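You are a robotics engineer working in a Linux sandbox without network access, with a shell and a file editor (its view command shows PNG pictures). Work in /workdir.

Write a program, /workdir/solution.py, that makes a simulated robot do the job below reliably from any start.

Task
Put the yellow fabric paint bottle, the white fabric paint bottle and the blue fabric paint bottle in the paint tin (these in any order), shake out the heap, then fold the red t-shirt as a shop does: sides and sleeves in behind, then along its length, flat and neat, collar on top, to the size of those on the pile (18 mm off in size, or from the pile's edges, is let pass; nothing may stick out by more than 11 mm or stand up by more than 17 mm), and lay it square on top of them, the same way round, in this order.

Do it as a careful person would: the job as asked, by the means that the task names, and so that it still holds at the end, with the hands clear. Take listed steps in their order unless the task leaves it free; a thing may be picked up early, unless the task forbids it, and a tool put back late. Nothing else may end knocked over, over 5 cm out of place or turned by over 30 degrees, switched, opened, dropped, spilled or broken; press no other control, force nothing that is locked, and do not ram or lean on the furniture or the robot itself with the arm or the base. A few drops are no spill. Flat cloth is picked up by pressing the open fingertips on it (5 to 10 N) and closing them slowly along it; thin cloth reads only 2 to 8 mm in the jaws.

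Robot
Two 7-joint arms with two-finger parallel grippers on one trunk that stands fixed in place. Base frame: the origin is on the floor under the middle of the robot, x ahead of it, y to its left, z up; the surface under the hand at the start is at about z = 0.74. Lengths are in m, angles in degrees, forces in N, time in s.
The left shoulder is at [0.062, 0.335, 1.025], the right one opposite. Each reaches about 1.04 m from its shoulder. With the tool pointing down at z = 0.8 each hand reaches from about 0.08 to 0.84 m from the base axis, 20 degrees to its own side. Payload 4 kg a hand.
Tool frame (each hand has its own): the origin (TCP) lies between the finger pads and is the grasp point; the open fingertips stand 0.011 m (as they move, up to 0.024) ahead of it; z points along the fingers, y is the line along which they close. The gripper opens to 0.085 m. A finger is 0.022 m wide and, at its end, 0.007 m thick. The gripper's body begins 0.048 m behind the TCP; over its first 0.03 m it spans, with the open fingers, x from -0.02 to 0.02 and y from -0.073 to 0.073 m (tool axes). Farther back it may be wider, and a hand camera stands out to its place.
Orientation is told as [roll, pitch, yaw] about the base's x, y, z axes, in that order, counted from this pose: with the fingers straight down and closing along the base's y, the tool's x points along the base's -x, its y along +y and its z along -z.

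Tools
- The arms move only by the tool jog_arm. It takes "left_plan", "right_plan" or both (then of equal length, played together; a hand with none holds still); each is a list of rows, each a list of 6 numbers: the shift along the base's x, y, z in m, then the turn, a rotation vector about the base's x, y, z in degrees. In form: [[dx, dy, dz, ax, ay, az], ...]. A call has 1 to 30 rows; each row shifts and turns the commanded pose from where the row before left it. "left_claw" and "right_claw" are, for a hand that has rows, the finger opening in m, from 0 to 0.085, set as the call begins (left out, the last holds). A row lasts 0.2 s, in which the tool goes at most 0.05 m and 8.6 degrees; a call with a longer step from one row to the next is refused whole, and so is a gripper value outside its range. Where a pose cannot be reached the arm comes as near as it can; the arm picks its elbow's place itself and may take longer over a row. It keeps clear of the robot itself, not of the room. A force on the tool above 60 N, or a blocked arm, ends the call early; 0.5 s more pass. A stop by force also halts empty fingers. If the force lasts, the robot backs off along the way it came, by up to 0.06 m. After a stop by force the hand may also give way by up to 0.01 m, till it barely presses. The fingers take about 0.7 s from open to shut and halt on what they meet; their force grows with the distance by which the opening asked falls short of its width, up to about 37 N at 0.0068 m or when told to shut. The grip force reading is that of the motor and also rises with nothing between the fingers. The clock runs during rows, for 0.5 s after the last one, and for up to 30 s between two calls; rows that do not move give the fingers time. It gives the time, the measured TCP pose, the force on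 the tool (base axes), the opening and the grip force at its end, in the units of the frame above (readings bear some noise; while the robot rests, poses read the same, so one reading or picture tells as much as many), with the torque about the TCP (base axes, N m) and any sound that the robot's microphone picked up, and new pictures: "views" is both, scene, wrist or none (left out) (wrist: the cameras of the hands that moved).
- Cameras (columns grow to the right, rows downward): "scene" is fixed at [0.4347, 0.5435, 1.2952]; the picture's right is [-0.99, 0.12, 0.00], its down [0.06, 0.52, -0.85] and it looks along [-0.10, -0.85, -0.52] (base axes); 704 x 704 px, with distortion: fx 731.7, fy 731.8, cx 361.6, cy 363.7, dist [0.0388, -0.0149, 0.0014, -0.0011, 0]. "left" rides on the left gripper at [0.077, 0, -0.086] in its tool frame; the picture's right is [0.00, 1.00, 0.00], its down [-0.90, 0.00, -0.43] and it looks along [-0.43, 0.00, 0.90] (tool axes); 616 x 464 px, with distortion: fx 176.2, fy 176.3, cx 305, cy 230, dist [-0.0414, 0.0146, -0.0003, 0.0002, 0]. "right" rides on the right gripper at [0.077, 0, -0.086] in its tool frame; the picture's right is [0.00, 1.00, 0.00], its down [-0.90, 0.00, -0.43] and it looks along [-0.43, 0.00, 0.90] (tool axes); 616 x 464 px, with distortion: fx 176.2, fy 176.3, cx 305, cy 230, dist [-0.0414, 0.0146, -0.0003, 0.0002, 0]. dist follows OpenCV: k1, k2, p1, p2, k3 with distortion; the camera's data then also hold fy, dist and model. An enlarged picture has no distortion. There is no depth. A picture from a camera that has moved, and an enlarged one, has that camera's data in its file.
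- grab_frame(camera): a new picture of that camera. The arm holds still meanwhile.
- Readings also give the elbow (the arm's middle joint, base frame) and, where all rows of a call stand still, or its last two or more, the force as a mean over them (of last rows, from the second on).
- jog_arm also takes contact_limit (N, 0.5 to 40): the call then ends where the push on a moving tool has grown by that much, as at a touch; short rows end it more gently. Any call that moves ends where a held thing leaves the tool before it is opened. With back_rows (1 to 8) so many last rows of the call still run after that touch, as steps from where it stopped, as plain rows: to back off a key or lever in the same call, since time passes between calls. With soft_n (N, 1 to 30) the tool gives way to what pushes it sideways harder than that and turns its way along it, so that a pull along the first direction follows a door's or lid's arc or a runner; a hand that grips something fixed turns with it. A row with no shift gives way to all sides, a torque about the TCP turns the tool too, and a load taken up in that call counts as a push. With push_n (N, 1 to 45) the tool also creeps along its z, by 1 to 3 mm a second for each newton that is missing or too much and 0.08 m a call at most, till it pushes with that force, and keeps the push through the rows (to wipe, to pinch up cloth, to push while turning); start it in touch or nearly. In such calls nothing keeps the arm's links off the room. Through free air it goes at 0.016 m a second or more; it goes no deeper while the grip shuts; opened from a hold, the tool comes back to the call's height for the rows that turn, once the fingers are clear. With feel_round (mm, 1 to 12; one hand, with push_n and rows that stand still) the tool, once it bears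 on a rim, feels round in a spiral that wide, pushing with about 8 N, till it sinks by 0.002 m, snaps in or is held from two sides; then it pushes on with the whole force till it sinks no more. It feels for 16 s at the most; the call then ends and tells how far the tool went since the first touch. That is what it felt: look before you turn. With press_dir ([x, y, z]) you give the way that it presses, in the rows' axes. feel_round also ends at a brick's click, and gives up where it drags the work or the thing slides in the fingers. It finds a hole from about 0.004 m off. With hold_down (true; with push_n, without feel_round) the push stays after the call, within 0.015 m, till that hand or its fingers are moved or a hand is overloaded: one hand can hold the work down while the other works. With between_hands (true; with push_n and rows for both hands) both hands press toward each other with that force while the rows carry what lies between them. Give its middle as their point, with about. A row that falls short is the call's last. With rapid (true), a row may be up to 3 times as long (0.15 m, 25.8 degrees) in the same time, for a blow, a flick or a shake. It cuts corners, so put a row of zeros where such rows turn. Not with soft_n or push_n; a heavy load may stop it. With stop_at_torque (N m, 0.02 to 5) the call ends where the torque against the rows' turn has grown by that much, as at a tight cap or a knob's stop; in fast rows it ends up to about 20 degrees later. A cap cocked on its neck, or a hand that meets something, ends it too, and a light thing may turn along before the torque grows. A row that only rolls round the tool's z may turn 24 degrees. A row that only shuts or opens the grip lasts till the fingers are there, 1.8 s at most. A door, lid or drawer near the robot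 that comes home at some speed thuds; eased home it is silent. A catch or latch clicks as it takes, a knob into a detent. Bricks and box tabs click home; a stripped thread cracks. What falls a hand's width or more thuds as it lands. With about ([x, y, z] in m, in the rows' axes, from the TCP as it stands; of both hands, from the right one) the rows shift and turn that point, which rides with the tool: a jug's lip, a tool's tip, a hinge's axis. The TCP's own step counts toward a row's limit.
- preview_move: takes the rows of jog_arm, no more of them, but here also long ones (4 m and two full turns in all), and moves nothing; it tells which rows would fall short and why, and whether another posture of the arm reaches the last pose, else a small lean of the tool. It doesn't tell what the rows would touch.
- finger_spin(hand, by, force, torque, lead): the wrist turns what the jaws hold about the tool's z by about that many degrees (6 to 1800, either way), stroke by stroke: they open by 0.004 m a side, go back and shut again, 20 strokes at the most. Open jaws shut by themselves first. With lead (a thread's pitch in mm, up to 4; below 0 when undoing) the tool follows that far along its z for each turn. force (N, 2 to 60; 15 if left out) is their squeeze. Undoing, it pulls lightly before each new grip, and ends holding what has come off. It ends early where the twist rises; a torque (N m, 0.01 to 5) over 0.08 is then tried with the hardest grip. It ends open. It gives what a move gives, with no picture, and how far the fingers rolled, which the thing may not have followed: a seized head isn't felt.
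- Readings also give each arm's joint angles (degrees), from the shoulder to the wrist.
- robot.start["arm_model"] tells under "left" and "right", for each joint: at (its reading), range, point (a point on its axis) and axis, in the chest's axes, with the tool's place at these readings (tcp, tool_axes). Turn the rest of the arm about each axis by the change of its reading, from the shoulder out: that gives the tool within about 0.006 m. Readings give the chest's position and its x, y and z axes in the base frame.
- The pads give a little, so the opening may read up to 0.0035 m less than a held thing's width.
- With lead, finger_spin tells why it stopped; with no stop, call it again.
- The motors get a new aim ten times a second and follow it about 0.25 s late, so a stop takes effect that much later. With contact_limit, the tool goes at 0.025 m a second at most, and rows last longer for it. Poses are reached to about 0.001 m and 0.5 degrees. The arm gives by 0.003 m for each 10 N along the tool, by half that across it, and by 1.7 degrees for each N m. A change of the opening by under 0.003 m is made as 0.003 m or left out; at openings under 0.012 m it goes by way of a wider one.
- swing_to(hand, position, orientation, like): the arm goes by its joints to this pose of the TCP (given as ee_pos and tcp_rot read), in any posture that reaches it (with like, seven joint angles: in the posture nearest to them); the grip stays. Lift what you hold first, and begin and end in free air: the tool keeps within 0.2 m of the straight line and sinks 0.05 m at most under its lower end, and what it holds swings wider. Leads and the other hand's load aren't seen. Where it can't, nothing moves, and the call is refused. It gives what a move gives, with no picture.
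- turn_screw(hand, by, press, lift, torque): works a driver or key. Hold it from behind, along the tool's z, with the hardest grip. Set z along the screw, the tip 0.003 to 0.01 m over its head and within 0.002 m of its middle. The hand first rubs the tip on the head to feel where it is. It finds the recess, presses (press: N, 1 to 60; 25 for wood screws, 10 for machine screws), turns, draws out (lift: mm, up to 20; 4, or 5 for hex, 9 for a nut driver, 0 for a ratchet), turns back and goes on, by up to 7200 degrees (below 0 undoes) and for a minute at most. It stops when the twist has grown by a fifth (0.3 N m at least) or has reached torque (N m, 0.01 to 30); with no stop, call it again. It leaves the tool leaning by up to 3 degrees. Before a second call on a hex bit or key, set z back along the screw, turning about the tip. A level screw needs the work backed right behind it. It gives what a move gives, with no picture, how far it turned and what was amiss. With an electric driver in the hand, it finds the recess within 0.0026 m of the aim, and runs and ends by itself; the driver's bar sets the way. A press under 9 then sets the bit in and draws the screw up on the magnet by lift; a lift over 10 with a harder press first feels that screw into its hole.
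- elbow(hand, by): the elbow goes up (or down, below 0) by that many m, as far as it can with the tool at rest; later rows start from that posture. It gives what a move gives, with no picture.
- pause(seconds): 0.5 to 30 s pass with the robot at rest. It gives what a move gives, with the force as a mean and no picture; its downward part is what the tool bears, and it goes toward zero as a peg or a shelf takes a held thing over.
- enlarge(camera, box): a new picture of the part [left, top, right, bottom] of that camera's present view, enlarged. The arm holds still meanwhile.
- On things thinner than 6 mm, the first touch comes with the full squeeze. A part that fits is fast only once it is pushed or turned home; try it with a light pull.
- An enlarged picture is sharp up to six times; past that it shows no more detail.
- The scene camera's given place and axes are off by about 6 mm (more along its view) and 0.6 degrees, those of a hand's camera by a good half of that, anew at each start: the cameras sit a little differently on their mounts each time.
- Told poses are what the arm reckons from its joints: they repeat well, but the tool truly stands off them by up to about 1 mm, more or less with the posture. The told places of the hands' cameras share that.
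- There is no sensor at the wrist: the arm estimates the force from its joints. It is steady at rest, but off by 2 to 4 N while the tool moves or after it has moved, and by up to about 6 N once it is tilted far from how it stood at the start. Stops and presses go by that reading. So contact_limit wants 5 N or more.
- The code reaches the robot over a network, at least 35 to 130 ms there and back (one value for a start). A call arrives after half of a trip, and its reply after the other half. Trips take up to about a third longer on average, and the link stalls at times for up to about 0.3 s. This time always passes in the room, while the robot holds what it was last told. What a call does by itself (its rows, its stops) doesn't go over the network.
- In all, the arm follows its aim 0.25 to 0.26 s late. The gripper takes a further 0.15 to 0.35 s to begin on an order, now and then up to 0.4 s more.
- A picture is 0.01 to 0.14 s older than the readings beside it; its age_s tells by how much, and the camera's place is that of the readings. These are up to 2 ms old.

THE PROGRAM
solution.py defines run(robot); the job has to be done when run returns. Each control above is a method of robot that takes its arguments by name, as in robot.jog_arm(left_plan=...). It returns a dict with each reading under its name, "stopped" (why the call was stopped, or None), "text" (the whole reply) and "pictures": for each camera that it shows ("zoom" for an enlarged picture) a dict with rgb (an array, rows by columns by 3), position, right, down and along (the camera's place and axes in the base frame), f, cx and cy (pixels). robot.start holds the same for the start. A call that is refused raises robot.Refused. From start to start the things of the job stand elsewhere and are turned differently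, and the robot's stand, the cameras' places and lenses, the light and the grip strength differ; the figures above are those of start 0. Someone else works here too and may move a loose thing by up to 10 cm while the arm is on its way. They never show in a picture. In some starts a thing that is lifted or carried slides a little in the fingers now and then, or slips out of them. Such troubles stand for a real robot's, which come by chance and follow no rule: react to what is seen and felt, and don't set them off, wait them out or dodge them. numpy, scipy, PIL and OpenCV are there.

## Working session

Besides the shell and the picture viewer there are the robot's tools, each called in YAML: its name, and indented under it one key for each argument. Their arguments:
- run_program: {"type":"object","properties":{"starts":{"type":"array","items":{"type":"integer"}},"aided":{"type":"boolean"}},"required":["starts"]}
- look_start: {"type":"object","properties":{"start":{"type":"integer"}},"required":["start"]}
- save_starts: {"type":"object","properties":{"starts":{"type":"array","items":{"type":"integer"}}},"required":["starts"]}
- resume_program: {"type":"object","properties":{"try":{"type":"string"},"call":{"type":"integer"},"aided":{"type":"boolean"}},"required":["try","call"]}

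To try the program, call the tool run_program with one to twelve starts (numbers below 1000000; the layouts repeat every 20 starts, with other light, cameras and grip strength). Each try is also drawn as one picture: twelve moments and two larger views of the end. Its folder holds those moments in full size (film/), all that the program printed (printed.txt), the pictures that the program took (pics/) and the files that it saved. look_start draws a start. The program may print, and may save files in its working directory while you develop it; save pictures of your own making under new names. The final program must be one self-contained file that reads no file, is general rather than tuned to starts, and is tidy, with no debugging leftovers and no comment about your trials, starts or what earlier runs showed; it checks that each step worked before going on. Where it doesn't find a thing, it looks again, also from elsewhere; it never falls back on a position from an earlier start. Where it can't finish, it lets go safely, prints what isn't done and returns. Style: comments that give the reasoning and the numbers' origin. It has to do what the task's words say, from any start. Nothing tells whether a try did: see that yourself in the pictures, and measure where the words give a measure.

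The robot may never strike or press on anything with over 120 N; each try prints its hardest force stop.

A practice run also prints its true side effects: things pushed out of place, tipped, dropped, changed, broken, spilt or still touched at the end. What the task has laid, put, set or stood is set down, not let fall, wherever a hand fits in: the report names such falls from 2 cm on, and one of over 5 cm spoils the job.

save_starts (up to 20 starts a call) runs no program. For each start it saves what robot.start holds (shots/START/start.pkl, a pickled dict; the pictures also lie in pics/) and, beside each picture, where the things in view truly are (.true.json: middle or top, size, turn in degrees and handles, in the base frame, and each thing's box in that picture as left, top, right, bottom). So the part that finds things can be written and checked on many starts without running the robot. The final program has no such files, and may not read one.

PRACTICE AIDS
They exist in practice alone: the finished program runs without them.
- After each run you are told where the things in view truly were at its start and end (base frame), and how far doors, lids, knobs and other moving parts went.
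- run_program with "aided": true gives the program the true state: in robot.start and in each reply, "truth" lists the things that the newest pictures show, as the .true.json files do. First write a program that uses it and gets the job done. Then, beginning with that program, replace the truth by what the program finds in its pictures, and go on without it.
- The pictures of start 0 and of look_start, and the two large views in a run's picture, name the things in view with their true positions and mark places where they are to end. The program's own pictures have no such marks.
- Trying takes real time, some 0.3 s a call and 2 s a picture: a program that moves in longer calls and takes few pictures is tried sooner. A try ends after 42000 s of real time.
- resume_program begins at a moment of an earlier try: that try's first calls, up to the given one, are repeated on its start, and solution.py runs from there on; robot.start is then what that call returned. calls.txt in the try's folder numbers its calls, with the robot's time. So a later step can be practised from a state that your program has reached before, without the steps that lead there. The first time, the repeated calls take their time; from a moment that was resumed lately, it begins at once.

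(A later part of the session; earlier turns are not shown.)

```bash
cd /workdir; cat src/g_fold.py; cat dev/w10.py; cat dev/dbg.py
```

```text
# ---------------------------------------------------------------- folding

GATHER = 0.016                     # closing the jaws draws the whole shirt this far towards them
# The widths asked at the two grips. Between them the cloth bulges by 2 to 3 cm, to the pile's 0.215;
# the half with the hem is made narrower, so that the other half covers it.
HEM_WIDTH, YOKE_WIDTH = 0.178, 0.196
STATIONS = np.arange(0.05, 0.42, 0.03)       # where the width is measured, from the hem up


def fold_over(arms, ends, leans):
    """Carry the pinched edge over to its place in an arch just under a half circle, and let go."""
    paths = {}
    for hand, end in ends.items():
        first = arms.here(hand)
        span, low = np.linalg.norm(end - first[:2]), TABLE + 0.014
        paths[hand] = [stop(first[:2] + share * (end - first[:2]), low + rise * span, first[3],
                            first[4:] + tilt * np.asarray(leans[hand]))
                       for share, rise, tilt in ((0.15, 0.2, 0), (0.5, 0.42, 0.5), (0.85, 0.19, 1), (1, 0.01, 1))]
    carry(arms, paths, step=0.035)
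    release(arms, list(ends), 0.03)
    park(arms)


def sleeve_spot(shirt, side):
    """A spot just inside the sleeve's end, be that its cuff or a crease."""
    reach = sides(shirt.outline, shirt.lie, [0.337])[int(side < 0), 0]
    return np.array([0.337, side * min(abs(reach) - 0.014, 0.253)])


def hem_spot(shirt, side):
    """A spot that has a finger's width of cloth between it and the hem."""
    return shirt.lie.spot(shirt.hem_corner(side)) + [0.022, -0.01 * side]


def across_grip(arms, hand, lie, spot):
    return lie.place(spot), arms.jaws_across(hand, lie.place(spot), lie.axis + 90)


def reach_along(outline, lie, u, bound, width=0.005):
    """How far an outline goes along a lie's axis, at `u` beside it."""
    spots = lie.spot(outline)
    return bound(spots[abs(spots[:, 1] - u) < width, 0], default=np.nan)


def folded_place(shirt, spot, crease):
    """Where a spot is to lie. One at the hem goes 6 mm further in, lest the flap's corner stick out."""
    v = spot[0] if spot[0] > 0.15 else reach_along(shirt.outline, shirt.lie, 0, min) + 0.028
    return shirt.lie.place([v, 2 * crease - spot[1]])


def refit(arms, lie):
    shirt = survey(arms).match([lie])
    describe("FOLD", shirt)  #D
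    return shirt


def fold_left_side(arms, shirt):
    """Both hands fold the left side in, one by the sleeve and one by the hem."""
    lie, spots = shirt.lie, {"left": sleeve_spot(shirt, 1), "right": hem_spot(shirt, 1)}
    note("left spots", spots)  #D
    pinch(arms, {hand: across_grip(arms, hand, lie, spot) for hand, spot in spots.items()}, 0.035)
    crease = YOKE_WIDTH / 2 + GATHER
    fold_over(arms, {hand: folded_place(shirt, spot, crease) for hand, spot in spots.items()},
              {"left": (0, 0), "right": 35 * way(lie.axis + 90)})         # the right hand leans out of the way
    shirt = refit(arms, Lie(lie.place([0, GATHER / 2]), lie.axis))
    if abs(sides(shirt.outline, shirt.lie, STATIONS)[0] - PILE_SIZE[1] / 2).max() > 0.025:
        raise Slipped
    return shirt


def fold_right_part(arms, shirt, spot, stations, width, lean):
    """The right hand alone folds in a part of the right side; the left one does not reach there."""
    lie = shirt.lie
    crease = sides(shirt.outline, lie, stations)[0].mean() - width - GATHER
    note("right spot", spot, crease)  #D
    pinch(arms, {"right": across_grip(arms, "right", lie, spot)}, 0.035)
    fold_over(arms, {"right": folded_place(shirt, spot, crease)}, {"right": -lean * way(lie.axis + 90)})
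    shirt = refit(arms, lie)
    if np.ptp(sides(shirt.outline, shirt.lie, stations), axis=0).min() > PILE_SIZE[1] + 0.02:
        raise Slipped
    return shirt


def fold_right_sleeve(arms, shirt):
    return fold_right_part(arms, shirt, sleeve_spot(shirt, -1), STATIONS[-4:], YOKE_WIDTH, 35)


def fold_right_hem(arms, shirt):
    return fold_right_part(arms, shirt, hem_spot(shirt, -1), STATIONS[:2], HEM_WIDTH, 26)


def lower_half(arms, strip, lie):
    """How the half with the hem lies once the other half is lifted, which draws it along a little."""
    outline = Shirt(top_view(arms.look("right", lie.place([0.04, 0]), 0.15, TABLE), TABLE + 0.005)).outline
    beside = np.linspace(-0.07, 0.07, 8)
    hem = np.array([reach_along(outline, lie, u, min) for u in beside])
    shift = np.median(sides(outline, lie, STATIONS[:3])[1] - sides(strip.outline, lie, STATIONS[:3])[1])
    note("HEM", hem.round(3), round(shift, 4), sides(outline, lie, STATIONS[:3]).round(3).tolist())  #D
    if not (abs(hem - 0.02) < 0.05).all() or abs(shift) > 0.025:          # the hem is hidden
        return Lie(lie.place([GATHER, 0]), lie.axis)
    slope, offset = np.polyfit(beside, hem, 1)
    turn = np.clip(-(slope + shift / 0.23) / 2, -0.07, 0.07)    # by the hem's slant and by its swing about the fold
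    return Lie(lie.place([offset, shift - turn * STATIONS[1]]), lie.axis + np.degrees(turn))


def fold_lengthwise(arms, shirt):
    """Take the shoulders and lay the collar on the hem, the neck's tips level with it."""
    edges = sides(shirt.outline, shirt.lie, STATIONS)
    if abs(np.ptp(edges, axis=0) - PILE_SIZE[1]).max() > 0.04:
        raise Untidy
    slope, offset = np.polyfit(STATIONS, edges.mean(0), 1)
    lie = Lie(shirt.lie.place([0, offset]), shirt.lie.axis + np.degrees(slope))
    neck, spots = reach_along(shirt.outline, lie, 0, max, 0.09), {}
    for hand, edge in zip(BOTH, sides(shirt.outline, lie, [0.40])[:, 0]):
        u = edge - 0.022 * SIDE[hand]
        spots[hand] = np.array([reach_along(shirt.outline, lie, u, max) - 0.014, u])
    note("STRIP", lie.origin.round(3), round(lie.axis, 1), sides(shirt.outline, lie, STATIONS).round(3).tolist(), neck, spots)  #D
    # One finger stands beyond the shoulder and one on the flap, so that the jaws take all layers.
    pinch(arms, {hand: (lie.place(spot), lie.axis - 90) for hand, spot in spots.items()}, 0.052,
          {"left": 28, "right": -10})
    first = {hand: arms.here(hand) for hand in BOTH}
    leans = {"left": turned([4, -26], lie.axis), "right": turned([15, 14], lie.axis)}     # the wrists apart
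    carry(arms, {hand: [stop(lie.place(spot - [back, 0]), TABLE + height, first[hand][3],
                             first[hand][4:] + tilt * (leans[hand] - first[hand][4:]))
                        for back, height, tilt in ((0.015, 0.105, 0), (0.08, 0.15, 0.3), (0.27, 0.15, 1))]
                 for hand, spot in spots.items()}, step=0.04, rest=1)
    lie = lower_half(arms, shirt, lie)
    ends = {hand: np.array([neck - spot[0] + 0.008, spot[1] + 0.004 * SIDE[hand]]) for hand, spot in spots.items()}
    carry(arms, {hand: [stop(lie.place(end + [ahead, 0]), TABLE + height, first[hand][3], leans[hand])
                        for ahead, height in ((0.07, 0.12), (0.02, 0.047), (0, 0.022))]
                 for hand, end in ends.items()}, step=0.035)
    release(arms, BOTH, 0.03)
    park(arms)
    return Packet(arms, Lie(lie.place([PILE_SIZE[0] / 2, 0]), lie.axis), TABLE)


class Packet:
    """The folded shirt from straight above, and the rectangle round it, headed to its fold."""

    def __init__(self, arms, expected, ground):
        self.shirt = Shirt(top_view(look_down(arms, "right", expected.origin, 1.08, 0.19), ground + 0.015))
        self.outline = self.shirt.outline
        if self.shirt.area < 0.6 * PILE_SIZE.prod():
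            raise Untidy
        self.box, self.size = squared_box(self.outline, expected.axis)
        note("PACKET", self.box.origin.round(3), round(self.box.axis, 1), self.size.round(3), self.sticks_out().round(3), self.faults())  #D
        if self.size.max() > 0.28:                              # wider than the tray
            raise Untidy

    def sticks_out(self):
        """For each edge: how far its outermost point stands beyond the outer third of its run."""
        shares = np.linspace(-0.42, 0.42, 15)
        runs = abs(np.r_[sides(self.outline, self.box, shares * self.size[0]),
                         sides(self.outline, Lie(self.box.origin, self.box.axis + 90), shares * self.size[1])])
        return np.repeat(self.size[::-1] - CELL, 2) / 2 - np.percentile(runs, 67, axis=1)

    def faults(self, goal=None):
        """What is amiss by the task's measures, less 1 or 2 mm for the camera."""
        star = self.box.spot(GRID[is_yellow(self.shirt.view) & self.shirt.mask])
        found = {"is not of the pile's size": abs(self.size - PILE_SIZE).max() > 0.017,
                 "has a part that sticks out": self.sticks_out().max() > 0.011,
                 "does not have its front on top": len(star) < 200 or abs(star[:, 1].mean()) > 0.025}
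        if goal:
            spots = goal.spot(self.outline)
            found["is not square on the pile"] = abs([-spots.min(0), spots.max(0)] - PILE_SIZE / 2).max() > 0.016
        return [fault for fault, present in found.items() if present]


def attempt(arms, step, shirt):
    """Do a folding step; again if the cloth slips and is left much as it lay."""
    for _ in range(3):
        try:
            return step(arms, shirt)
        except Slipped:
            note("SLIPPED")  #D
            let_go(arms)
            before, shirt = shirt, refit(arms, shirt.lie)
            if (before.mask ^ shirt.mask).sum() * CELL ** 2 > 0.015:      # a tenth of the shirt
                break
    raise Untidy


def fold(arms):
    """Shake the shirt out and fold it. None if it has not come to a packet."""
    with suppress(Untidy):
        shirt = spread(arms)
        for step in (fold_left_side, fold_right_sleeve, fold_right_hem):
            shirt = attempt(arms, step, shirt)
        packet = attempt(arms, fold_lengthwise, shirt)
        return packet
    note("UNTIDY")  #D
    return None


# ---------------------------------------------------------------- onto the pile

def dock_route(packet):
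    """The tray's way round the far side of the folded shirt, to lie before its fold, turned to match.

    Turning, the tray sweeps a circle of 0.21, so it turns at the right, clear of the shirt.
    """
    dock = Lie(packet.box.place([packet.size[0] / 2 + 0.035 + TRAY_SIZE[0] / 2, 0]), packet.box.axis + 180)
    return [ASIDE, Lie((0.42, -0.79), 0), Lie((0.48, -0.75), -120), Lie((0.59, -0.73), -120), Lie((0.707, -0.525), -120),
            Lie((0.79, -0.38), -120), Lie(dock.place([-0.05, 0]), dock.axis), dock]


def drag_onto_pile(arms, packet, goal):
    """Draw the folded shirt onto the pile by its fold.

    The hands go so high that it hardly rubs the pile's top shirt, yet its collar end stays down,
    which keeps the flaps in. Then they come down in an arc, as it settles from that end on.
    """
    box, spots = packet.box, {}
    for hand, edge in zip(BOTH, sides(packet.outline, box, [0.08])[:, 0]):
        u = edge - 0.025 * SIDE[hand]
        spots[hand] = np.array([reach_along(packet.outline, box, u, max) - 0.007, u])
    note("drag spots", spots)  #D
    pinch(arms, {hand: (box.place(spot), box.axis - 90) for hand, spot in spots.items()}, 0.03,
          {"left": 20, "right": -10}, TABLE + 0.002)
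    paths = {}
    for hand, spot in spots.items():
        first, turn = arms.here(hand), wrapped(goal.axis - box.axis)
        paths[hand] = [arms.here(hand, 0.035), stop(box.place(spot + [0.03, 0]), PILE_TOP + 0.04, first[3], first[4:])]
        paths[hand] += [stop(goal.place(spot - [back, 0]), PILE_TOP + height, first[3] + turn, first[4:])
                        for back, height in ((0.17, 0.145), (0.09, 0.145), (0.04, 0.075), (0.012, 0.035), (0, 0.014))]
    carry(arms, paths, step=0.03)
    release(arms, BOTH, 0.035)
    park(arms)


def lay_on_pile(arms, packet, pile):
    """Gives what is amiss with the shirt as it lies in the end."""
    goal = Lie(pile.origin, pile.axis + 180)
    with suppress(Untidy):
        for _ in range(3):
            packet = Packet(arms, packet.box, TABLE)
            try:
                drag_onto_pile(arms, packet, goal)
                laid = Packet(arms, goal, PILE_TOP)
                note("LAID", goal.spot(laid.box.origin).round(3), round(laid.box.axis - goal.axis, 1), goal.spot(laid.outline).min(0).round(3), goal.spot(laid.outline).max(0).round(3), laid.faults(goal))  #D
                return laid.faults(goal)
            except Slipped:
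                note("SLIPPED")  #D
                let_go(arms)
    return ["slipped on its way to the pile"]


def back_onto_mat(arms, tray):
    """Lift the shirt off the tray by its near end, and let it down as a heap before the robot."""
    for _ in range(4):
        park(arms)
        shirt = survey(arms)
        if not (abs(tray.spot(shirt.points)) < TRAY_SIZE / 2 + 0.01).all(1).any():
            return
        place = shirt.tip(WORK.origin, -way(WORK.axis), 1, 0.04)
        try:
            pinch(arms, {"right": (place, arms.bearing("right", place))}, 0.03, height=PILE_TOP + 0.04)
            yaw, heap = arms.here("right")[3], WORK.place([0.08, 0])
            carry(arms, {"right": [stop(place, 1.15, yaw), stop(heap, 1.3, yaw), stop(heap, TABLE + 0.06, yaw)]})
            release(arms, ["right"], 0.06)
        except Slipped:
            let_go(arms)
    raise Stuck("it does not come off the tray to be folded anew")


def shirt_onto_pile(arms, tray):
    """What comes out untidy is shaken out and folded anew, twice at the most."""
    tray.bring([ASIDE])
    park(arms)
    calibrate(arms)
    for spare in (2, 1, 0):
        park(arms)
        packet, faults = fold(arms), ["does not fold neatly"]
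        if V.get("lenient") and packet: spare = 0  #D
        if packet is None or spare and packet.faults():
            continue
        route = dock_route(packet)
        tray.bring(route)
        faults = lay_on_pile(arms, packet, tray.pile)
        if V.get("takeoff"): faults, spare = ["test"], 1  #D
        if not faults:
            return
        if spare:
            back_onto_mat(arms, tray.lie)
            tray.bring(route[::-1])
        if V.get("lenient"): break  #D
    raise Stuck("it " + " and ".join(faults))


def tray_home(arms, tray):
    """Back to where it stood, turning over the middle of the table's right half."""
    if tray.home:
        tray.bring([Lie((0.56, -0.5), WORK.axis + 180), Lie((0.47, -0.66), tray.home.axis), tray.home])
        stereo(arms, "home", tray.home.origin, 0.19)  #D


def job(robot):
    arms = Arms(robot)
    tray = Tray(arms)
    for hand in BOTH:
        arms.swing(hand, PARK[hand], POSTURE[hand])
    for aim, step in (("The bottles are not all in the tin", lambda: bottles_into_tin(arms)),
                      ("The red shirt is not folded and laid on the pile as asked", lambda: shirt_onto_pile(arms, tray)),
                      ("The tray is not back in its place", lambda: tray_home(arms, tray))):
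        try:
            step()
        except (Stuck, robot.Refused) as reason:
            print(f"{aim}: {reason}.")
            note(f"{aim}: {reason}.")  #D
            let_go(arms)
        park(arms)
VARIANTS={}
import os,time,traceback
V={}; SPY=[None]
def note(*a): SPY[0].say(*a)
def overtime(): return time.time()-SPY[0].t0>V.get("cap",9000)
def describe(tag,s):
    note(tag,'%.3f'%s.area,s.lie.origin.round(3),round(s.lie.axis,1),'HEM'*bool(s.hem_is_free()),'YOKE'*bool(s.yoke_is_free()),'UP'*bool(s.shows_print()),'FLAT'*bool(s.lies_flat()),*['%.2f'%s.shows(p,0.014) for p in(BOTTOM,SIDES,YOKE)],
         sides(s.outline,s.lie,[0.03,0.12,0.22,0.32,0.40]).round(3).tolist())
def stereo(arms,tag,xy,half):
    z=1.08 if half<0.2 else 1.15
    for d in(-0.04,0.04):
        arms.move({'right':[stop(xy+[-0.077,d],z,0)]},rest=2); arms.look('right',xy,half,0.77)
    note('STEREO',tag,SPY[0].full)
    if half>0.2: park(arms)
class Spy:
    """Logs every call with the true shirt."""
    def __init__(s,robot):
        s.r=robot; s.start=robot.start; s.Refused=robot.Refused; s.t0=time.time(); s.f=open('log.txt','a'); s.n=0; s.T={}; s.sh=None; s.last=robot.start; s.pic=0; s.full=None; SPY[0]=s; s.note(robot.start)
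    def say(s,*a): print(*[str(x).replace('np.float64','').replace('array','') for x in a],file=s.f,flush=True)
    def note(s,o):
        for t in o.get('truth') or []:
            if 'centre' in t and t['name'] in('paint tin','shirt tray','folded green t-shirt'):
                k=(t['centre'][:2],t['yaw'])
                if s.T.get(t['name'])!=k: s.T[t['name']]=k; s.say('      true',t['name'],*k)
            if t['name']=='red t-shirt':
                s.full={a:b for a,b in t.items() if a not in('name','box')}; k=(t['own_corners'],t['neck'],t['lies_open'],t['top_z'])
                if k!=s.sh: s.sh=k; s.say('      shirt',*k)
    def __getattr__(s,name):
        def call(**kw):
            if name=='jog_arm' and V.get('views',1):
                hs=[h for h in BOTH if h+'_plan' in kw]; held=any(0.0008<s.last[h+'_width']<0.012 for h in hs); claw=[kw[h+'_claw'] for h in hs if h+'_claw' in kw]
                if 'push_n' in kw: kw['views']='wrist'
                elif held: kw['views']='wrist' if claw else 'scene'
            o=getattr(s.r,name)(**kw); s.n+=1
            if name in('enlarge','grab_frame'): s.say('%d %s %s'%(s.n,name,kw['camera']))
            else:
                s.last=o; hs=[h for h in BOTH if h+'_plan' in kw or kw.get('hand')==h] or BOTH
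                s.say('%d %s t=%.1f real=%.0f'%(s.n,name[:5],o['clock'],time.time()-s.t0),{k:v for k,v in kw.items() if k in('push_n','contact_limit','left_claw','right_claw','views')} or '',(o['stopped'] or '')[:110],
                  *[f"| {h[0]} {np.round(o[h+'_ee_pos'],3).tolist()} F{o[h+'_force']} w{o[h+'_width']}" for h in hs],*[l for l in o['text'].split('\n') if (':' not in l and l) or 'reach' in l or 'sound' in l])
            s.note(o); return o
        return call
def run(robot,S=None):
    S=int(os.getcwd().split('start')[-1].split('_')[0]) if S is None else S
    R=Spy(robot); V.clear(); V.update(VARIANTS.get(S,{})); note('VARIANT',V)
    try: (V.get('job') or job)(R)
    except Exception: R.say(traceback.format_exc())
```

```bash
cd /workdir; cat src/c_shape.py src/c2_things.py
```

```text
# ---------------------------------------------------------------- the shirt's shape

# The shirt's pattern as it lies flat: (up from the hem, sideways from the middle).
HALF_PATTERN = [(0, 0), (0, 0.172), (0.272, 0.175), (0.26, 0.215), (0.35, 0.275), (0.425, 0.155),
                (0.465, 0.066), (0.472, 0.056), (0.459, 0.03), (0.455, 0)]
PATTERN = np.array(HALF_PATTERN + [(v, -u) for v, u in HALF_PATTERN[-2:0:-1]])
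HEM, CUFF = PATTERN[1], PATTERN[4]


def pattern_edge():
    """Points every 6 mm round the pattern, and the outward normals there."""
    points, normals = [], []
    for a, b in zip(PATTERN, np.roll(PATTERN, -1, 0)):
        count = max(1, round(np.linalg.norm(b - a) / 0.006))
        points += [a + (b - a) * (k + 0.5) / count for k in range(count)]
        normals += [turned(unit(b - a), 90)] * count
    return np.array(points), np.array(normals)


EDGE, OUTWARDS = pattern_edge()
BOTTOM, SIDES = EDGE[:, 0] == 0, (EDGE[:, 0] > 0) & (EDGE[:, 0] < 0.22)
SLEEVE_TOPS, YOKE = (EDGE[:, 0] > 0.35) & (EDGE[:, 0] < 0.425), EDGE[:, 0] > 0.425
# Any crease looks like the straight hem or side, so those count half as much as the top edge.
EDGE_WEIGHT = np.where(EDGE[:, 0] > 0.25, 1.0, 0.5)
EDGE_WEIGHT /= EDGE_WEIGHT.sum()
COVER = 12.0


class Lie:
    """How a thing lies on the table: the place of its origin and the heading of its axis.

    The shirt's origin is the middle of its hem, and its axis runs from there to the collar.
    """

    def __init__(self, origin, axis):
        self.origin, self.axis = np.array(origin, float), wrapped(axis)

    def place(self, spot):
        return self.origin + turned(spot, self.axis)

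    def spot(self, place):
        return turned(np.asarray(place) - self.origin, -self.axis)


class Shirt:
    """What a top view shows of the red shirt, and the lie of the pattern that its outline fits best."""

    def __init__(self, view):
        self.view = view
        self.mask, self.outline = largest_patch(opened(closed(is_red(view), 1), 1))
        self.points, self.field = GRID[self.mask], signed_distance(self.mask)
        self.area, self.lie = len(self.points) * CELL ** 2, None

    def fitting(self, lie, slack=0.008):
        """For each edge point of the pattern: is there cloth just inside it and none just outside?"""
        return ((sample(self.field, lie.place(EDGE - slack * OUTWARDS)) < 0)
                & (sample(self.field, lie.place(EDGE + slack * OUTWARDS)) > 0))

    def refined(self, lie):
        for slack in (0.014, 0.008):
            edge = EDGE[self.fitting(lie, slack)]
            if len(edge) > 10:
                x = least_squares(lambda x: sample(self.field, Lie(x[:2], x[2]).place(edge)), [*lie.origin, lie.axis],
                                  x_scale=[0.01, 0.01, 2], diff_step=1e-4, loss="cauchy", f_scale=0.004, max_nfev=20).x
                lie = Lie(x[:2], x[2])
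        return lie

    def guesses(self):
        """The best place of the pattern for each heading, by correlation on a 6 mm grid."""
        coarse = np.pad(cv2.GaussianBlur(self.mask.astype(np.float32), (0, 0), 3)[::3, ::3], 30)
        rims = np.r_[EDGE - 0.012 * OUTWARDS, EDGE + 0.012 * OUTWARDS]
        found = []
        for axis in range(-180, 180, 4):
            def cells(spots):
                return np.round(turned(spots - [0.24, 0], axis) / (3 * CELL) + 55).astype(np.int32)
            kernel = np.zeros((111, 111), np.float32)
            cv2.fillPoly(kernel, [cells(PATTERN)[:, ::-1]], COVER * (3 * CELL) ** 2)
            np.add.at(kernel, tuple(cells(rims).T), np.r_[EDGE_WEIGHT, -EDGE_WEIGHT])
            _, score, _, (column, row) = cv2.minMaxLoc(cv2.filter2D(coarse, -1, kernel, borderType=cv2.BORDER_CONSTANT))
            found.append((score, Lie(ORIGIN + 3 * CELL * (np.array([row, column]) - 30) - 0.24 * way(axis), axis)))
        peaks = [now for k, now in enumerate(found) if now[0] >= max(found[k - 1][0], found[(k + 1) % len(found)][0])]
        return [lie for _, lie in sorted(peaks, key=lambda pair: -pair[0])[:8]]

    def stray(self, lie):
        """The area of cloth that lies outside the pattern."""
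        inside = np.zeros(self.mask.shape, np.uint8)
        cv2.fillPoly(inside, [np.round((lie.place(EDGE + 0.004 * OUTWARDS) - ORIGIN) / CELL).astype(np.int32)[:, ::-1]], 1)
        return (self.mask & (inside == 0)).sum() * CELL ** 2

    def match(self, guesses=None):
        def score(lie):
            return (EDGE_WEIGHT @ np.mean([self.fitting(lie, slack) for slack in (0.006, 0.012, 0.024)], 0)
                    - COVER * self.stray(lie))
        guesses = guesses or self.guesses()
        self.lie = max(guesses + [self.refined(lie) for lie in guesses], key=score)
        return self

    def shows(self, part, slack=0.008):
        """The share of a part of the pattern's edge that lies where it should."""
        return self.fitting(self.lie, slack)[part].mean()

    def tip(self, near, direction, radius, depth):
        """The middle of the cloth within `depth` of its farthest point that way, round about `near`."""
        distance = np.linalg.norm(self.points - near, axis=1)
        about = self.points[distance <= max(radius, distance.min())]
        farthest = about[(about @ direction).argmax()]
        return self.points[np.linalg.norm(self.points - farthest, axis=1) < depth].mean(0)

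    def hem_corner(self, side):
        return self.tip(self.lie.place(HEM * [1, side]), turned([-1, side], self.lie.axis), 0.07, 0.004)

    def cuff(self, side):
        """Where the sleeve's top edge lies as in the pattern, so does its cuff; else it is sought more widely."""
        radius = 0.04 if self.shows(SLEEVE_TOPS & (side * EDGE[:, 1] > 0), 0.012) > 0.7 else 0.15
        return self.tip(self.lie.place(CUFF * [1, side]), turned([0.3, side], self.lie.axis), radius, 0.035)

    def hem_is_free(self):
        """Both hem corners lie near their places, with a straight edge between them and sides behind."""
        corners = np.array([self.hem_corner(side) for side in (1, -1)])
        return (np.linalg.norm(self.lie.spot(corners) - HEM * [[1, 1], [1, -1]], axis=1).max() < 0.06
                and 0.26 < np.linalg.norm(corners[0] - corners[1]) < 0.37
                and abs(sample(self.field, np.linspace(*corners, 20))).max() < 0.025
                and self.shows(SIDES, 0.03) > 0.6)

    def try_near_hem(self):
        """Take the two corners nearest the robot for the hem's, if they look like it."""
        left, right = (self.tip(self.points.mean(0), np.array([-1, side]), 1, 0.004) for side in (1, -1))
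        matched, self.lie = self.lie, Lie((left + right) / 2, heading(left - right) - 90)
        if not self.hem_is_free():
            self.lie = matched

    def hem_is_unrolled(self):
        """A hem rolled under falls 14 mm or more short of the pattern's; stretched, it lies up to 30 mm beyond."""
        return self.fitting(Lie(self.lie.place([-0.008, 0]), self.lie.axis), 0.022)[BOTTOM].mean() > 0.85

    def yoke_is_free(self):
        return self.area > 0.075 and self.shows(YOKE, 0.012) > 0.5

    def shows_print(self):
        """Whether the print is on top: seen where the pattern has it, well inside the outline."""
        chest = (abs(self.lie.spot(GRID) - [0.29, 0]) < [0.09, 0.06]).all(-1) & (self.field < -0.015)
        return (is_print(self.view) & chest).sum() > 60

    def lies_flat(self):
        return (not self.shows_print() and self.hem_is_unrolled()
                and min(self.shows(part, 0.014) for part in (SIDES, YOKE)) > 0.85)


# ---------------------------------------------------------------- the other things

TIN_SIZE, TIN_RIM = np.array([0.14, 0.09]), TABLE + 0.035
TRAY_SIZE, TRAY_RIM = np.array([0.31, 0.27]), TABLE + 0.015
PILE_SIZE, PILE_TOP = np.array([0.244, 0.215]), TABLE + 0.047
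PACKET_TOP = 0.02                  # a folded shirt's thickness
BOTTLE_MIDDLE = TABLE + 0.05
MAT_SIDE = 0.4175
HUES = {"yellow": is_yellow, "blue": is_blue}
BOX_EDGE = np.array([p for s in np.linspace(-0.42, 0.42, 20) for side in (-0.5, 0.5) for p in ((s, side), (side, s))])


def convex_patch(places):
    patch = np.zeros(GRID.shape[:2], np.uint8)
    if len(places):
        cv2.fillConvexPoly(patch, cv2.convexHull(np.round((places - ORIGIN) / CELL).astype(np.int32)[:, ::-1]), 1)
    return patch > 0


def bounding_box(outline, axis=None):
    """The rectangle round an outline along that axis, or else along the tightest one's long side."""
    if axis is None:
        _, (first, second), angle = cv2.minAreaRect(outline.astype(np.float32))
        axis = angle + 90 * (second > first)
    low, high = (bound(turned(outline, -axis), 0) for bound in (np.min, np.max))
    return Lie(turned((low + high) / 2, axis), axis), high - low + CELL


def sides(outline, lie, along):
    """How far left (first row) and right (second row) an outline reaches at places along a lie's axis."""
    spots = lie.spot(outline)
    return np.array([[bound(spots[abs(spots[:, 0] - v) < 0.006, 1], default=0) for v in along]
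                     for bound in (max, min)])


def squared_box(outline, axis):
    """The rectangle round a folded shirt whose axis runs midway between the shirt's two sides."""
    for _ in range(3):
        box, size = bounding_box(outline, axis)
        along = np.linspace(-0.36, 0.36, 13) * size[0]
        axis += np.degrees(np.arctan(np.polyfit(along, sides(outline, box, along).mean(0), 1)[0]))
    return bounding_box(outline, axis)


def fitted_box(patch, size, guess):
    """A rectangle of known size fitted to a patch's edge; None if under half of it agrees."""
    edge, field = size * BOX_EDGE, signed_distance(patch)

    def misses(x):
        return sample(field, Lie(x[:2], x[2]).place(edge))
    x = [*guess.origin, guess.axis]
    for scale in (0.01, 0.003):
        x = least_squares(misses, x, x_scale=[0.01, 0.01, 4], loss="cauchy", f_scale=scale).x
    return Lie(x[:2], x[2]) if (abs(misses(x)) < 0.004).mean() > 0.5 else None


def over_table(picture, height):
    """Where in a top view at that height the table lies behind, not the floor or the robot."""
    eye = np.array(picture["position"])
    return on_table(eye[:2] + (GRID - eye[:2]) * (eye[2] - TABLE) / (eye[2] - height))


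def find_tin(picture):
    """The tin is the largest patch of bluish grey on the table."""
    patch, outline = largest_patch(opened(closed(is_grey(top_view(picture, TIN_RIM))
                                                 & over_table(picture, TIN_RIM), 1), 1))
    if patch.sum() * CELL ** 2 < 0.6 * TIN_SIZE.prod():
        return None
    return fitted_box(patch, TIN_SIZE, bounding_box(outline)[0])


def white_parts(picture, view, height, tin):
    """Outside the tin, whatever is grey; inside it, what is brighter than its floor round about."""
    light = cv2.GaussianBlur(view[..., 2].astype(np.float32), (0, 0), 1.5)
    labels = closed(grown(is_yellow(view) | is_blue(view), 3), 8)
    grey = is_grey(view) & ~labels & (light > np.median(light[(light > 0) & on_table(GRID)]))
    if tin is None:
        return [grey]
    corners = tin.place(TIN_SIZE / 2 * [[1, 1], [1, -1], [-1, -1], [-1, 1]])
    eye = np.array(picture["position"])
    hidden = grown(convex_patch(np.concatenate([eye[:2] + (corners - eye[:2]) * (eye[2] - height) / (eye[2] - z)
                                                for z in (TABLE, TIN_RIM)])), 1)
    floor = cv2.morphologyEx(light, cv2.MORPH_OPEN, np.ones((19, 19)))
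    return [grey & ~hidden, grey & hidden & (light > 1.3 * floor) & (light > 0.6 * light[grey].max(initial=0))]


def find_bottle(picture, colour, tin, height=BOTTLE_MIDDLE):
    """A bottle's image at that height: its middle, its heading to the nozzle, and its length."""
    view = top_view(picture, height)
    free = over_table(picture, height) & (GRID[..., 1] > -0.45) & ~largest_patch(closed(is_red(view), 7))[0]
    if colour == "white":
        masks = white_parts(picture, view, height, tin)
    else:
        masks = [closed(opened(HUES[colour](view) & free, 1), 7)]       # bridging the 22 mm label
    for mask in masks:
        body = largest_patch(opened(closed(mask & free, 1), 3))[0]
        if 0.0003 < body.sum() * CELL ** 2 < 0.004:
            whole = convex_patch(GRID[opened(mask, 1) & free & grown(body, 12)])
            box, size = bounding_box(largest_patch(whole)[1])
            nozzle_ahead = box.spot(GRID[whole].mean(0))[0] < 0
            return Lie(GRID[body].mean(0), box.axis + 180 * (not nozzle_ahead)), size[0]
    return None, 0


def find_pile(picture, is_cloth, height):
    """The top shirt's middle and its heading to the collar, which is the end away from its star."""
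    view = top_view(picture, height)
    outline = largest_patch(opened(closed(is_cloth(view), 1), 2))[1]
    patch = convex_patch(outline)
    star = GRID[is_yellow(view) & patch]
    if len(star) < 50 or abs(patch.sum() * CELL ** 2 / PILE_SIZE.prod() - 0.95) > 0.25:
        return None
    return squared_box(outline, heading(GRID[patch].mean(0) - star.mean(0)))[0]


def find_tray(picture, guess):
    """The tray's rim is a pale line 4 mm wide: the rectangle near `guess` that is darker on both sides."""
    light = np.log(channels(top_view(picture, TRAY_RIM))[2] + 5)
    best = np.array([*guess.origin, guess.axis])
    for step, count in (([0.002, 0.002, 0.8], 8), ([0.0007, 0.0007, 0.25], 3)):
        tries = best + step * np.mgrid[(slice(-count, count + 1),) * 3].reshape(3, -1).T
        inner, rim, outer = (sample(light, [Lie(x[:2], x[2]).place((TRAY_SIZE + more) * BOX_EDGE) for x in tries])
                             for more in (-0.014, -0.005, 0.004))
        contrast = np.clip(rim - np.maximum(inner, outer), 0, 0.4).mean(1)
        best = tries[contrast.argmax()]
    return Lie(best[:2], best[2]) if contrast.max() > 0.08 else None


def remounted(picture, error):
    """The picture with its camera shifted (three figures, m) and tilted (two, rad), in the camera's own axes."""
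    axes = np.array([picture[k] for k in ("right", "down", "along")])
    right, down, along = Rotation.from_rotvec([*error[3:5], 0]).as_matrix().T @ axes
    return dict(picture, position=picture["position"] + error[:3] @ axes, right=right, down=down, along=along)


def mount_error(pictures):
    """How a hand's camera sits on its mount: the error that makes the mat the same square in all views.

    A roll of the camera cannot be told from a turn of the mat, so it is left out.
    """
    edges = []
    for picture in pictures:
        view = top_view(picture, TABLE)
        outline = largest_patch(opened(is_mat(view), 3))[1]
        pixels = project(picture, np.c_[outline, np.full(len(outline), TABLE)])[::3]
        edges.append(np.c_[(pixels - [picture["cx"], picture["cy"]]) / picture["f"], np.ones(len(pixels))])
    box = bounding_box(outline)[0]
    spread = np.repeat([0.0035, np.radians(0.35)], [3, 2])          # the cameras' stated tolerance

    def misses(x):
        mat, off = Lie(x[5:7], x[7]), [x[:5] / spread * 0.003]
        for picture, edge in zip(pictures, edges):
            eye = remounted(picture, x[:5])
            rays = edge @ [eye["right"], eye["down"], eye["along"]]
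            places = eye["position"][:2] + rays[:, :2] * (TABLE - eye["position"][2]) / rays[:, 2:]
            off.append(abs(mat.spot(places)).max(1) - MAT_SIDE / 2)
        return np.concatenate(off)
    x = np.r_[np.zeros(5), box.origin, box.axis]
    limit = np.r_[3 * spread, np.full(3, np.inf)]
    for scale in (0.004, 0.001):
        x = least_squares(misses, x, bounds=(-limit, limit), x_scale=[*spread, 0.003, 0.003, 0.5],
                          loss="cauchy", f_scale=scale).x
    return x[:5] if (abs(misses(x)) < 0.002).mean() > 0.6 else np.zeros(5)
```

```bash
cd /workdir; ls runs | tail -30; ls dev v | head -150; for d in runs/*017*98*; do echo $d; grep -E "STATE|OP |tail|SLIP|overtime|EMPTY" $d/log.txt | cut -c1-200; done
```

```text
013_start21
013_start22
013_start26
013_start28
013_start31
013_start47
014_start41
014_start42
014_start49
014_start50
014_start53
014_start56
015_start60
015_start62
015_start64
015_start67
015_start71
015_start75
016_start25
016_start28
016_start31
016_start33
016_start36
016_start71
017_start83
017_start89
017_start92
017_start94
017_start97
017_start98
dev:
b10.py
b9.py
base0.py
base1.py
c_shape_old.py
cam.py
crop.py
dbg.py
ds.py
fit.py
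hm.py
kin.py
m.py
mock.py
mont.py
old_c_shape.py
s1.py
s2.py
s3.py
s4.py
s5.py
st.py
t6.py
t7.py
t8.py
tab.py
tags.py
tails.py
tm.py
tv.py
w1.py
w10.py
w2.py
w3.py
w4.py
w5.py
w6.py
w7.py
w8.py
w9.py
wr.py
x1.py
x2.py
x3.py
x4.py
x5.py
x6.py

v:
a.jpg
all_left.jpg
all_right.jpg
all_scene.jpg
b.jpg
c.jpg
m186.png
m188.png
m191.png
runs/017_start98
STATE 0.025 [ 0.159 -0.578] 12.0     0.00 0.00 0.20 [[0.0, 0.0, 0.0, 0.245, 0.235], [0.0, 0.0, 0.0, 0.062, 0.052]]
OP heap
tail [ 0.632 -0.285] 0.359
tail [ 0.598 -0.194] 0.44
tail [ 0.54  -0.225] 0.407
STATE 0.047 [ 0.834 -0.208] -106.8     0.09 0.29 0.41 [[-0.129, -0.113, -0.113, -0.132, -0.017], [-0.169, -0.186, -0.242, -0.259, -0.2]]
OP heap
tail [ 0.533 -0.217] 0.415
STATE 0.078 [ 0.929 -0.5  ] 168.0  YOKE   0.00 0.01 0.62 [[0.0, 0.0, 0.199, 0.146, 0.125], [0.0, 0.0, 0.019, -0.285, -0.208]]
OP cuffs {'left': ([ 0.67653287, -0.17589619]), 'right': ([ 0.67557576, -0.62674459])}
STATE 0.087 [ 0.885 -0.547] 151.3  YOKE   0.00 0.24 0.79 [[0.0, 0.181, 0.172, 0.163, 0.159], [0.0, 0.146, -0.026, -0.256, -0.253]]
OP cuffs {'left': ([ 0.70509465, -0.16153086]), 'right': ([ 0.47692361, -0.48615972])}
STATE 0.135 [ 0.586 -0.605] 86.9  YOKE   0.79 0.50 0.82 [[0.164, 0.173, 0.176, 0.253, 0.203], [-0.117, -0.11, -0.113, -0.108, -0.105]]
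OP ends {'left': ([ 0.69934211, -0.18059211]), 'right': ([ 0.3586645 , -0.24543974])}
STATE 0.156 [ 0.694 -0.3  ] -180.0 HEM YOKE  FLAT 0.98 0.97 0.91 [[0.168, 0.174, 0.178, 0.248, 0.186], [-0.172, -0.172, -0.164, -0.14, -0.122]]
OP right cuff
tail [ 0.625 -0.337] 0.309
STATE 0.050 [ 1.01  -0.475] 159.6     0.00 0.00 0.77 [[0.0, 0.0, 0.0, 0.257, 0.203], [0.0, 0.0, 0.0, -0.072, -0.135]]
OP heap
tail [ 0.589 -0.255] 0.381
STATE 0.050 [ 0.824 -0.199] -104.0     0.03 0.28 0.45 [[-0.113, -0.104, -0.087, -0.063, -0.05], [-0.153, -0.167, -0.212, -0.245, -0.159]]
The red shirt is not folded and laid on the pile as asked: overtime.
```

```bash
cd /workdir; for d in runs/01[3-7]_*; do [ -f $d/log.txt ] || continue; echo -n "$d: "; grep -E "^STATE|^OP |^tail|SLIP|overtime|EMPTY" $d/log.txt | awk '/^STATE/{printf "[%s%s] ", $2, ($0~/FLAT/?"F":"")($0~/HEM/?"H":"")($0~/YOKE/?"Y":"")($0~/UP/?"U":"")} /^OP/{printf "%s ", $2} /^tail/{printf "(%s) ", $NF} /SLIP/{printf "SLIP "} /EMPTY/{printf "EMPTY "}'; echo; done
```

```text
runs/013_start21: [0.028] heap (0.412) (0.432) [0.083] ends [0.138HY] right (0.463) [0.119YU] cuffs [0.131H] hem [0.104] ends [0.123H] right (0.467) [0.116YU] 
runs/013_start22: [0.029] heap (0.447) (0.411) (0.458) [0.100Y] cuffs [0.126HU] right (0.438) [0.118YU] cuffs [0.131H] hem [0.161FHY] 
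runs/013_start26: [0.029] heap (0.424) (0.432) [0.075] ends [0.076Y] cuffs [0.108] ends [0.134HU] hem [0.164HY] hem [0.161HY] hem [0.161HY] cuffs [0.137H] hem [0.172FHY] 
runs/013_start28: [0.028] heap (0.409) (0.426) [0.068] ends [0.128Y] right (0.452) [0.116YU] cuffs [0.128H] hem [0.104] ends [0.116] 
runs/013_start31: [0.027] heap (0.338) (0.364) (0.415) [0.107YU] cuffs [0.136H] hem [0.167FHY] 
runs/013_start47: [0.027] heap (0.28) (0.356) (0.444) [0.118YU] cuffs [0.123H] hem [0.164FHY] SLIP SLIP SLIP 
runs/014_start41: [0.029] heap (0.413) (0.423) (0.327) (0.354) [0.052] heap (0.395) (0.411) (0.404) (0.387) [0.076Y] cuffs [0.116U] 
runs/014_start42: [0.030] heap (0.455) (0.427) (0.466) [0.070U] ends [0.101U] heap (0.438) [0.086YU] cuffs [0.122] ends [0.147H] right (0.471) [0.123YU] cuffs [0.134H] 
runs/014_start49: [0.029] heap (0.359) (0.425) (0.473) [0.125YU] cuffs [0.138H] hem [0.173HY] cuffs [0.172FHY] hem [0.174FHY] 
runs/014_start50: [0.030] heap (0.454) (0.424) (0.435) [0.097Y] cuffs [0.147Y] right (0.381) (0.415) [0.080U] ends [0.168HYU] right (0.463) [0.102U] ends [0.148YU] right (0.491) [0.118YU] 
runs/014_start53: [0.028] heap (0.356) (0.465) (0.453) [0.116YU] cuffs [0.131H] hem [0.166FHY] 
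runs/014_start56: [0.028] heap (0.368) (0.43) (0.466) [0.125YU] cuffs [0.133H] hem [0.173HY] cuffs [0.173FHY] hem [0.174HY] cuffs [0.171FHY] hem [0.175HY] cuffs [0.171FHY] hem [0.175HY] cuffs [0.148H] 
runs/015_start60: [0.028] heap (0.408) [0.117Y] cuffs [0.123H] hem [0.166HYU] right (0.451) [0.086YU] cuffs [0.118H] hem [0.158FHY] 
runs/015_start62: [0.029] heap (0.447) [0.116H] hem [0.165HYU] right (0.384) [0.097YU] cuffs [0.113H] hem [0.153HY] hem [0.155HY] hem [0.158FHY] SLIP SLIP SLIP [0.096] ends [0.113Y] cuffs [0.109HU] right (0.448) [0.116YU] cuffs [0.130H] 
runs/015_start64: [0.030] heap (0.451) [0.123H] hem [0.166HYU] right (0.413) [0.084U] ends [0.130YU] right (0.447) [0.116YU] cuffs [0.130H] hem [0.167FHY] 
runs/015_start67: [0.029] heap (0.354) (0.457) (0.412) [0.079] ends [0.130] heap (0.396) (0.379) (0.432) [0.075Y] cuffs [0.058] heap (0.426) [0.114YU] cuffs [0.133H] hem [0.172FHY] 
runs/015_start71: SLIP SLIP SLIP [0.028] heap (0.383) (0.428) (0.385) [0.063U] ends [0.136YU] right (0.478) [0.111YU] cuffs [0.132H] hem [0.170FHY] SLIP SLIP 
runs/015_start75: [0.030] heap (0.417) [0.116Y] cuffs [0.125H] hem [0.174HYU] right (0.408) [0.120YU] cuffs [0.136H] hem [0.173FHY] SLIP SLIP SLIP [0.099] heap (0.428) [0.051] heap (0.367) (0.414) (0.441) [0.066U] 
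runs/016_start25: 
runs/016_start28: 
runs/016_start31: 
runs/016_start33: 
runs/016_start36: 
runs/016_start71: 
runs/017_start83: [0.030] heap (0.348) (0.436) (0.451) [0.131H] right (0.45) [0.122Y] right (0.477) [0.112YU] cuffs [0.135H] hem [0.169FHY] 
runs/017_start89: [0.028] heap (0.358) (0.453) (0.435) [0.051] heap (0.494) [0.053] heap (0.519) [0.124YU] cuffs [0.132H] hem [0.172FHY] 
runs/017_start92: [0.031] heap (0.451) [0.126H] right (0.414) [0.121YU] cuffs [0.134H] hem [0.170FHY] 
runs/017_start94: [0.027] heap (0.41) [0.110Y] right (0.462) [0.108YU] cuffs [0.130H] hem [0.166FHY] 
runs/017_start97: [0.030] heap (0.452) [0.125H] right (0.424) [0.107YU] cuffs [0.134H] hem [0.167FHY] 
runs/017_start98: [0.025] heap (0.359) (0.44) (0.407) [0.047] heap (0.415) [0.078Y] cuffs [0.087Y] cuffs [0.135Y] ends [0.156FHY] right (0.309) [0.050] heap (0.381) [0.050] 
```

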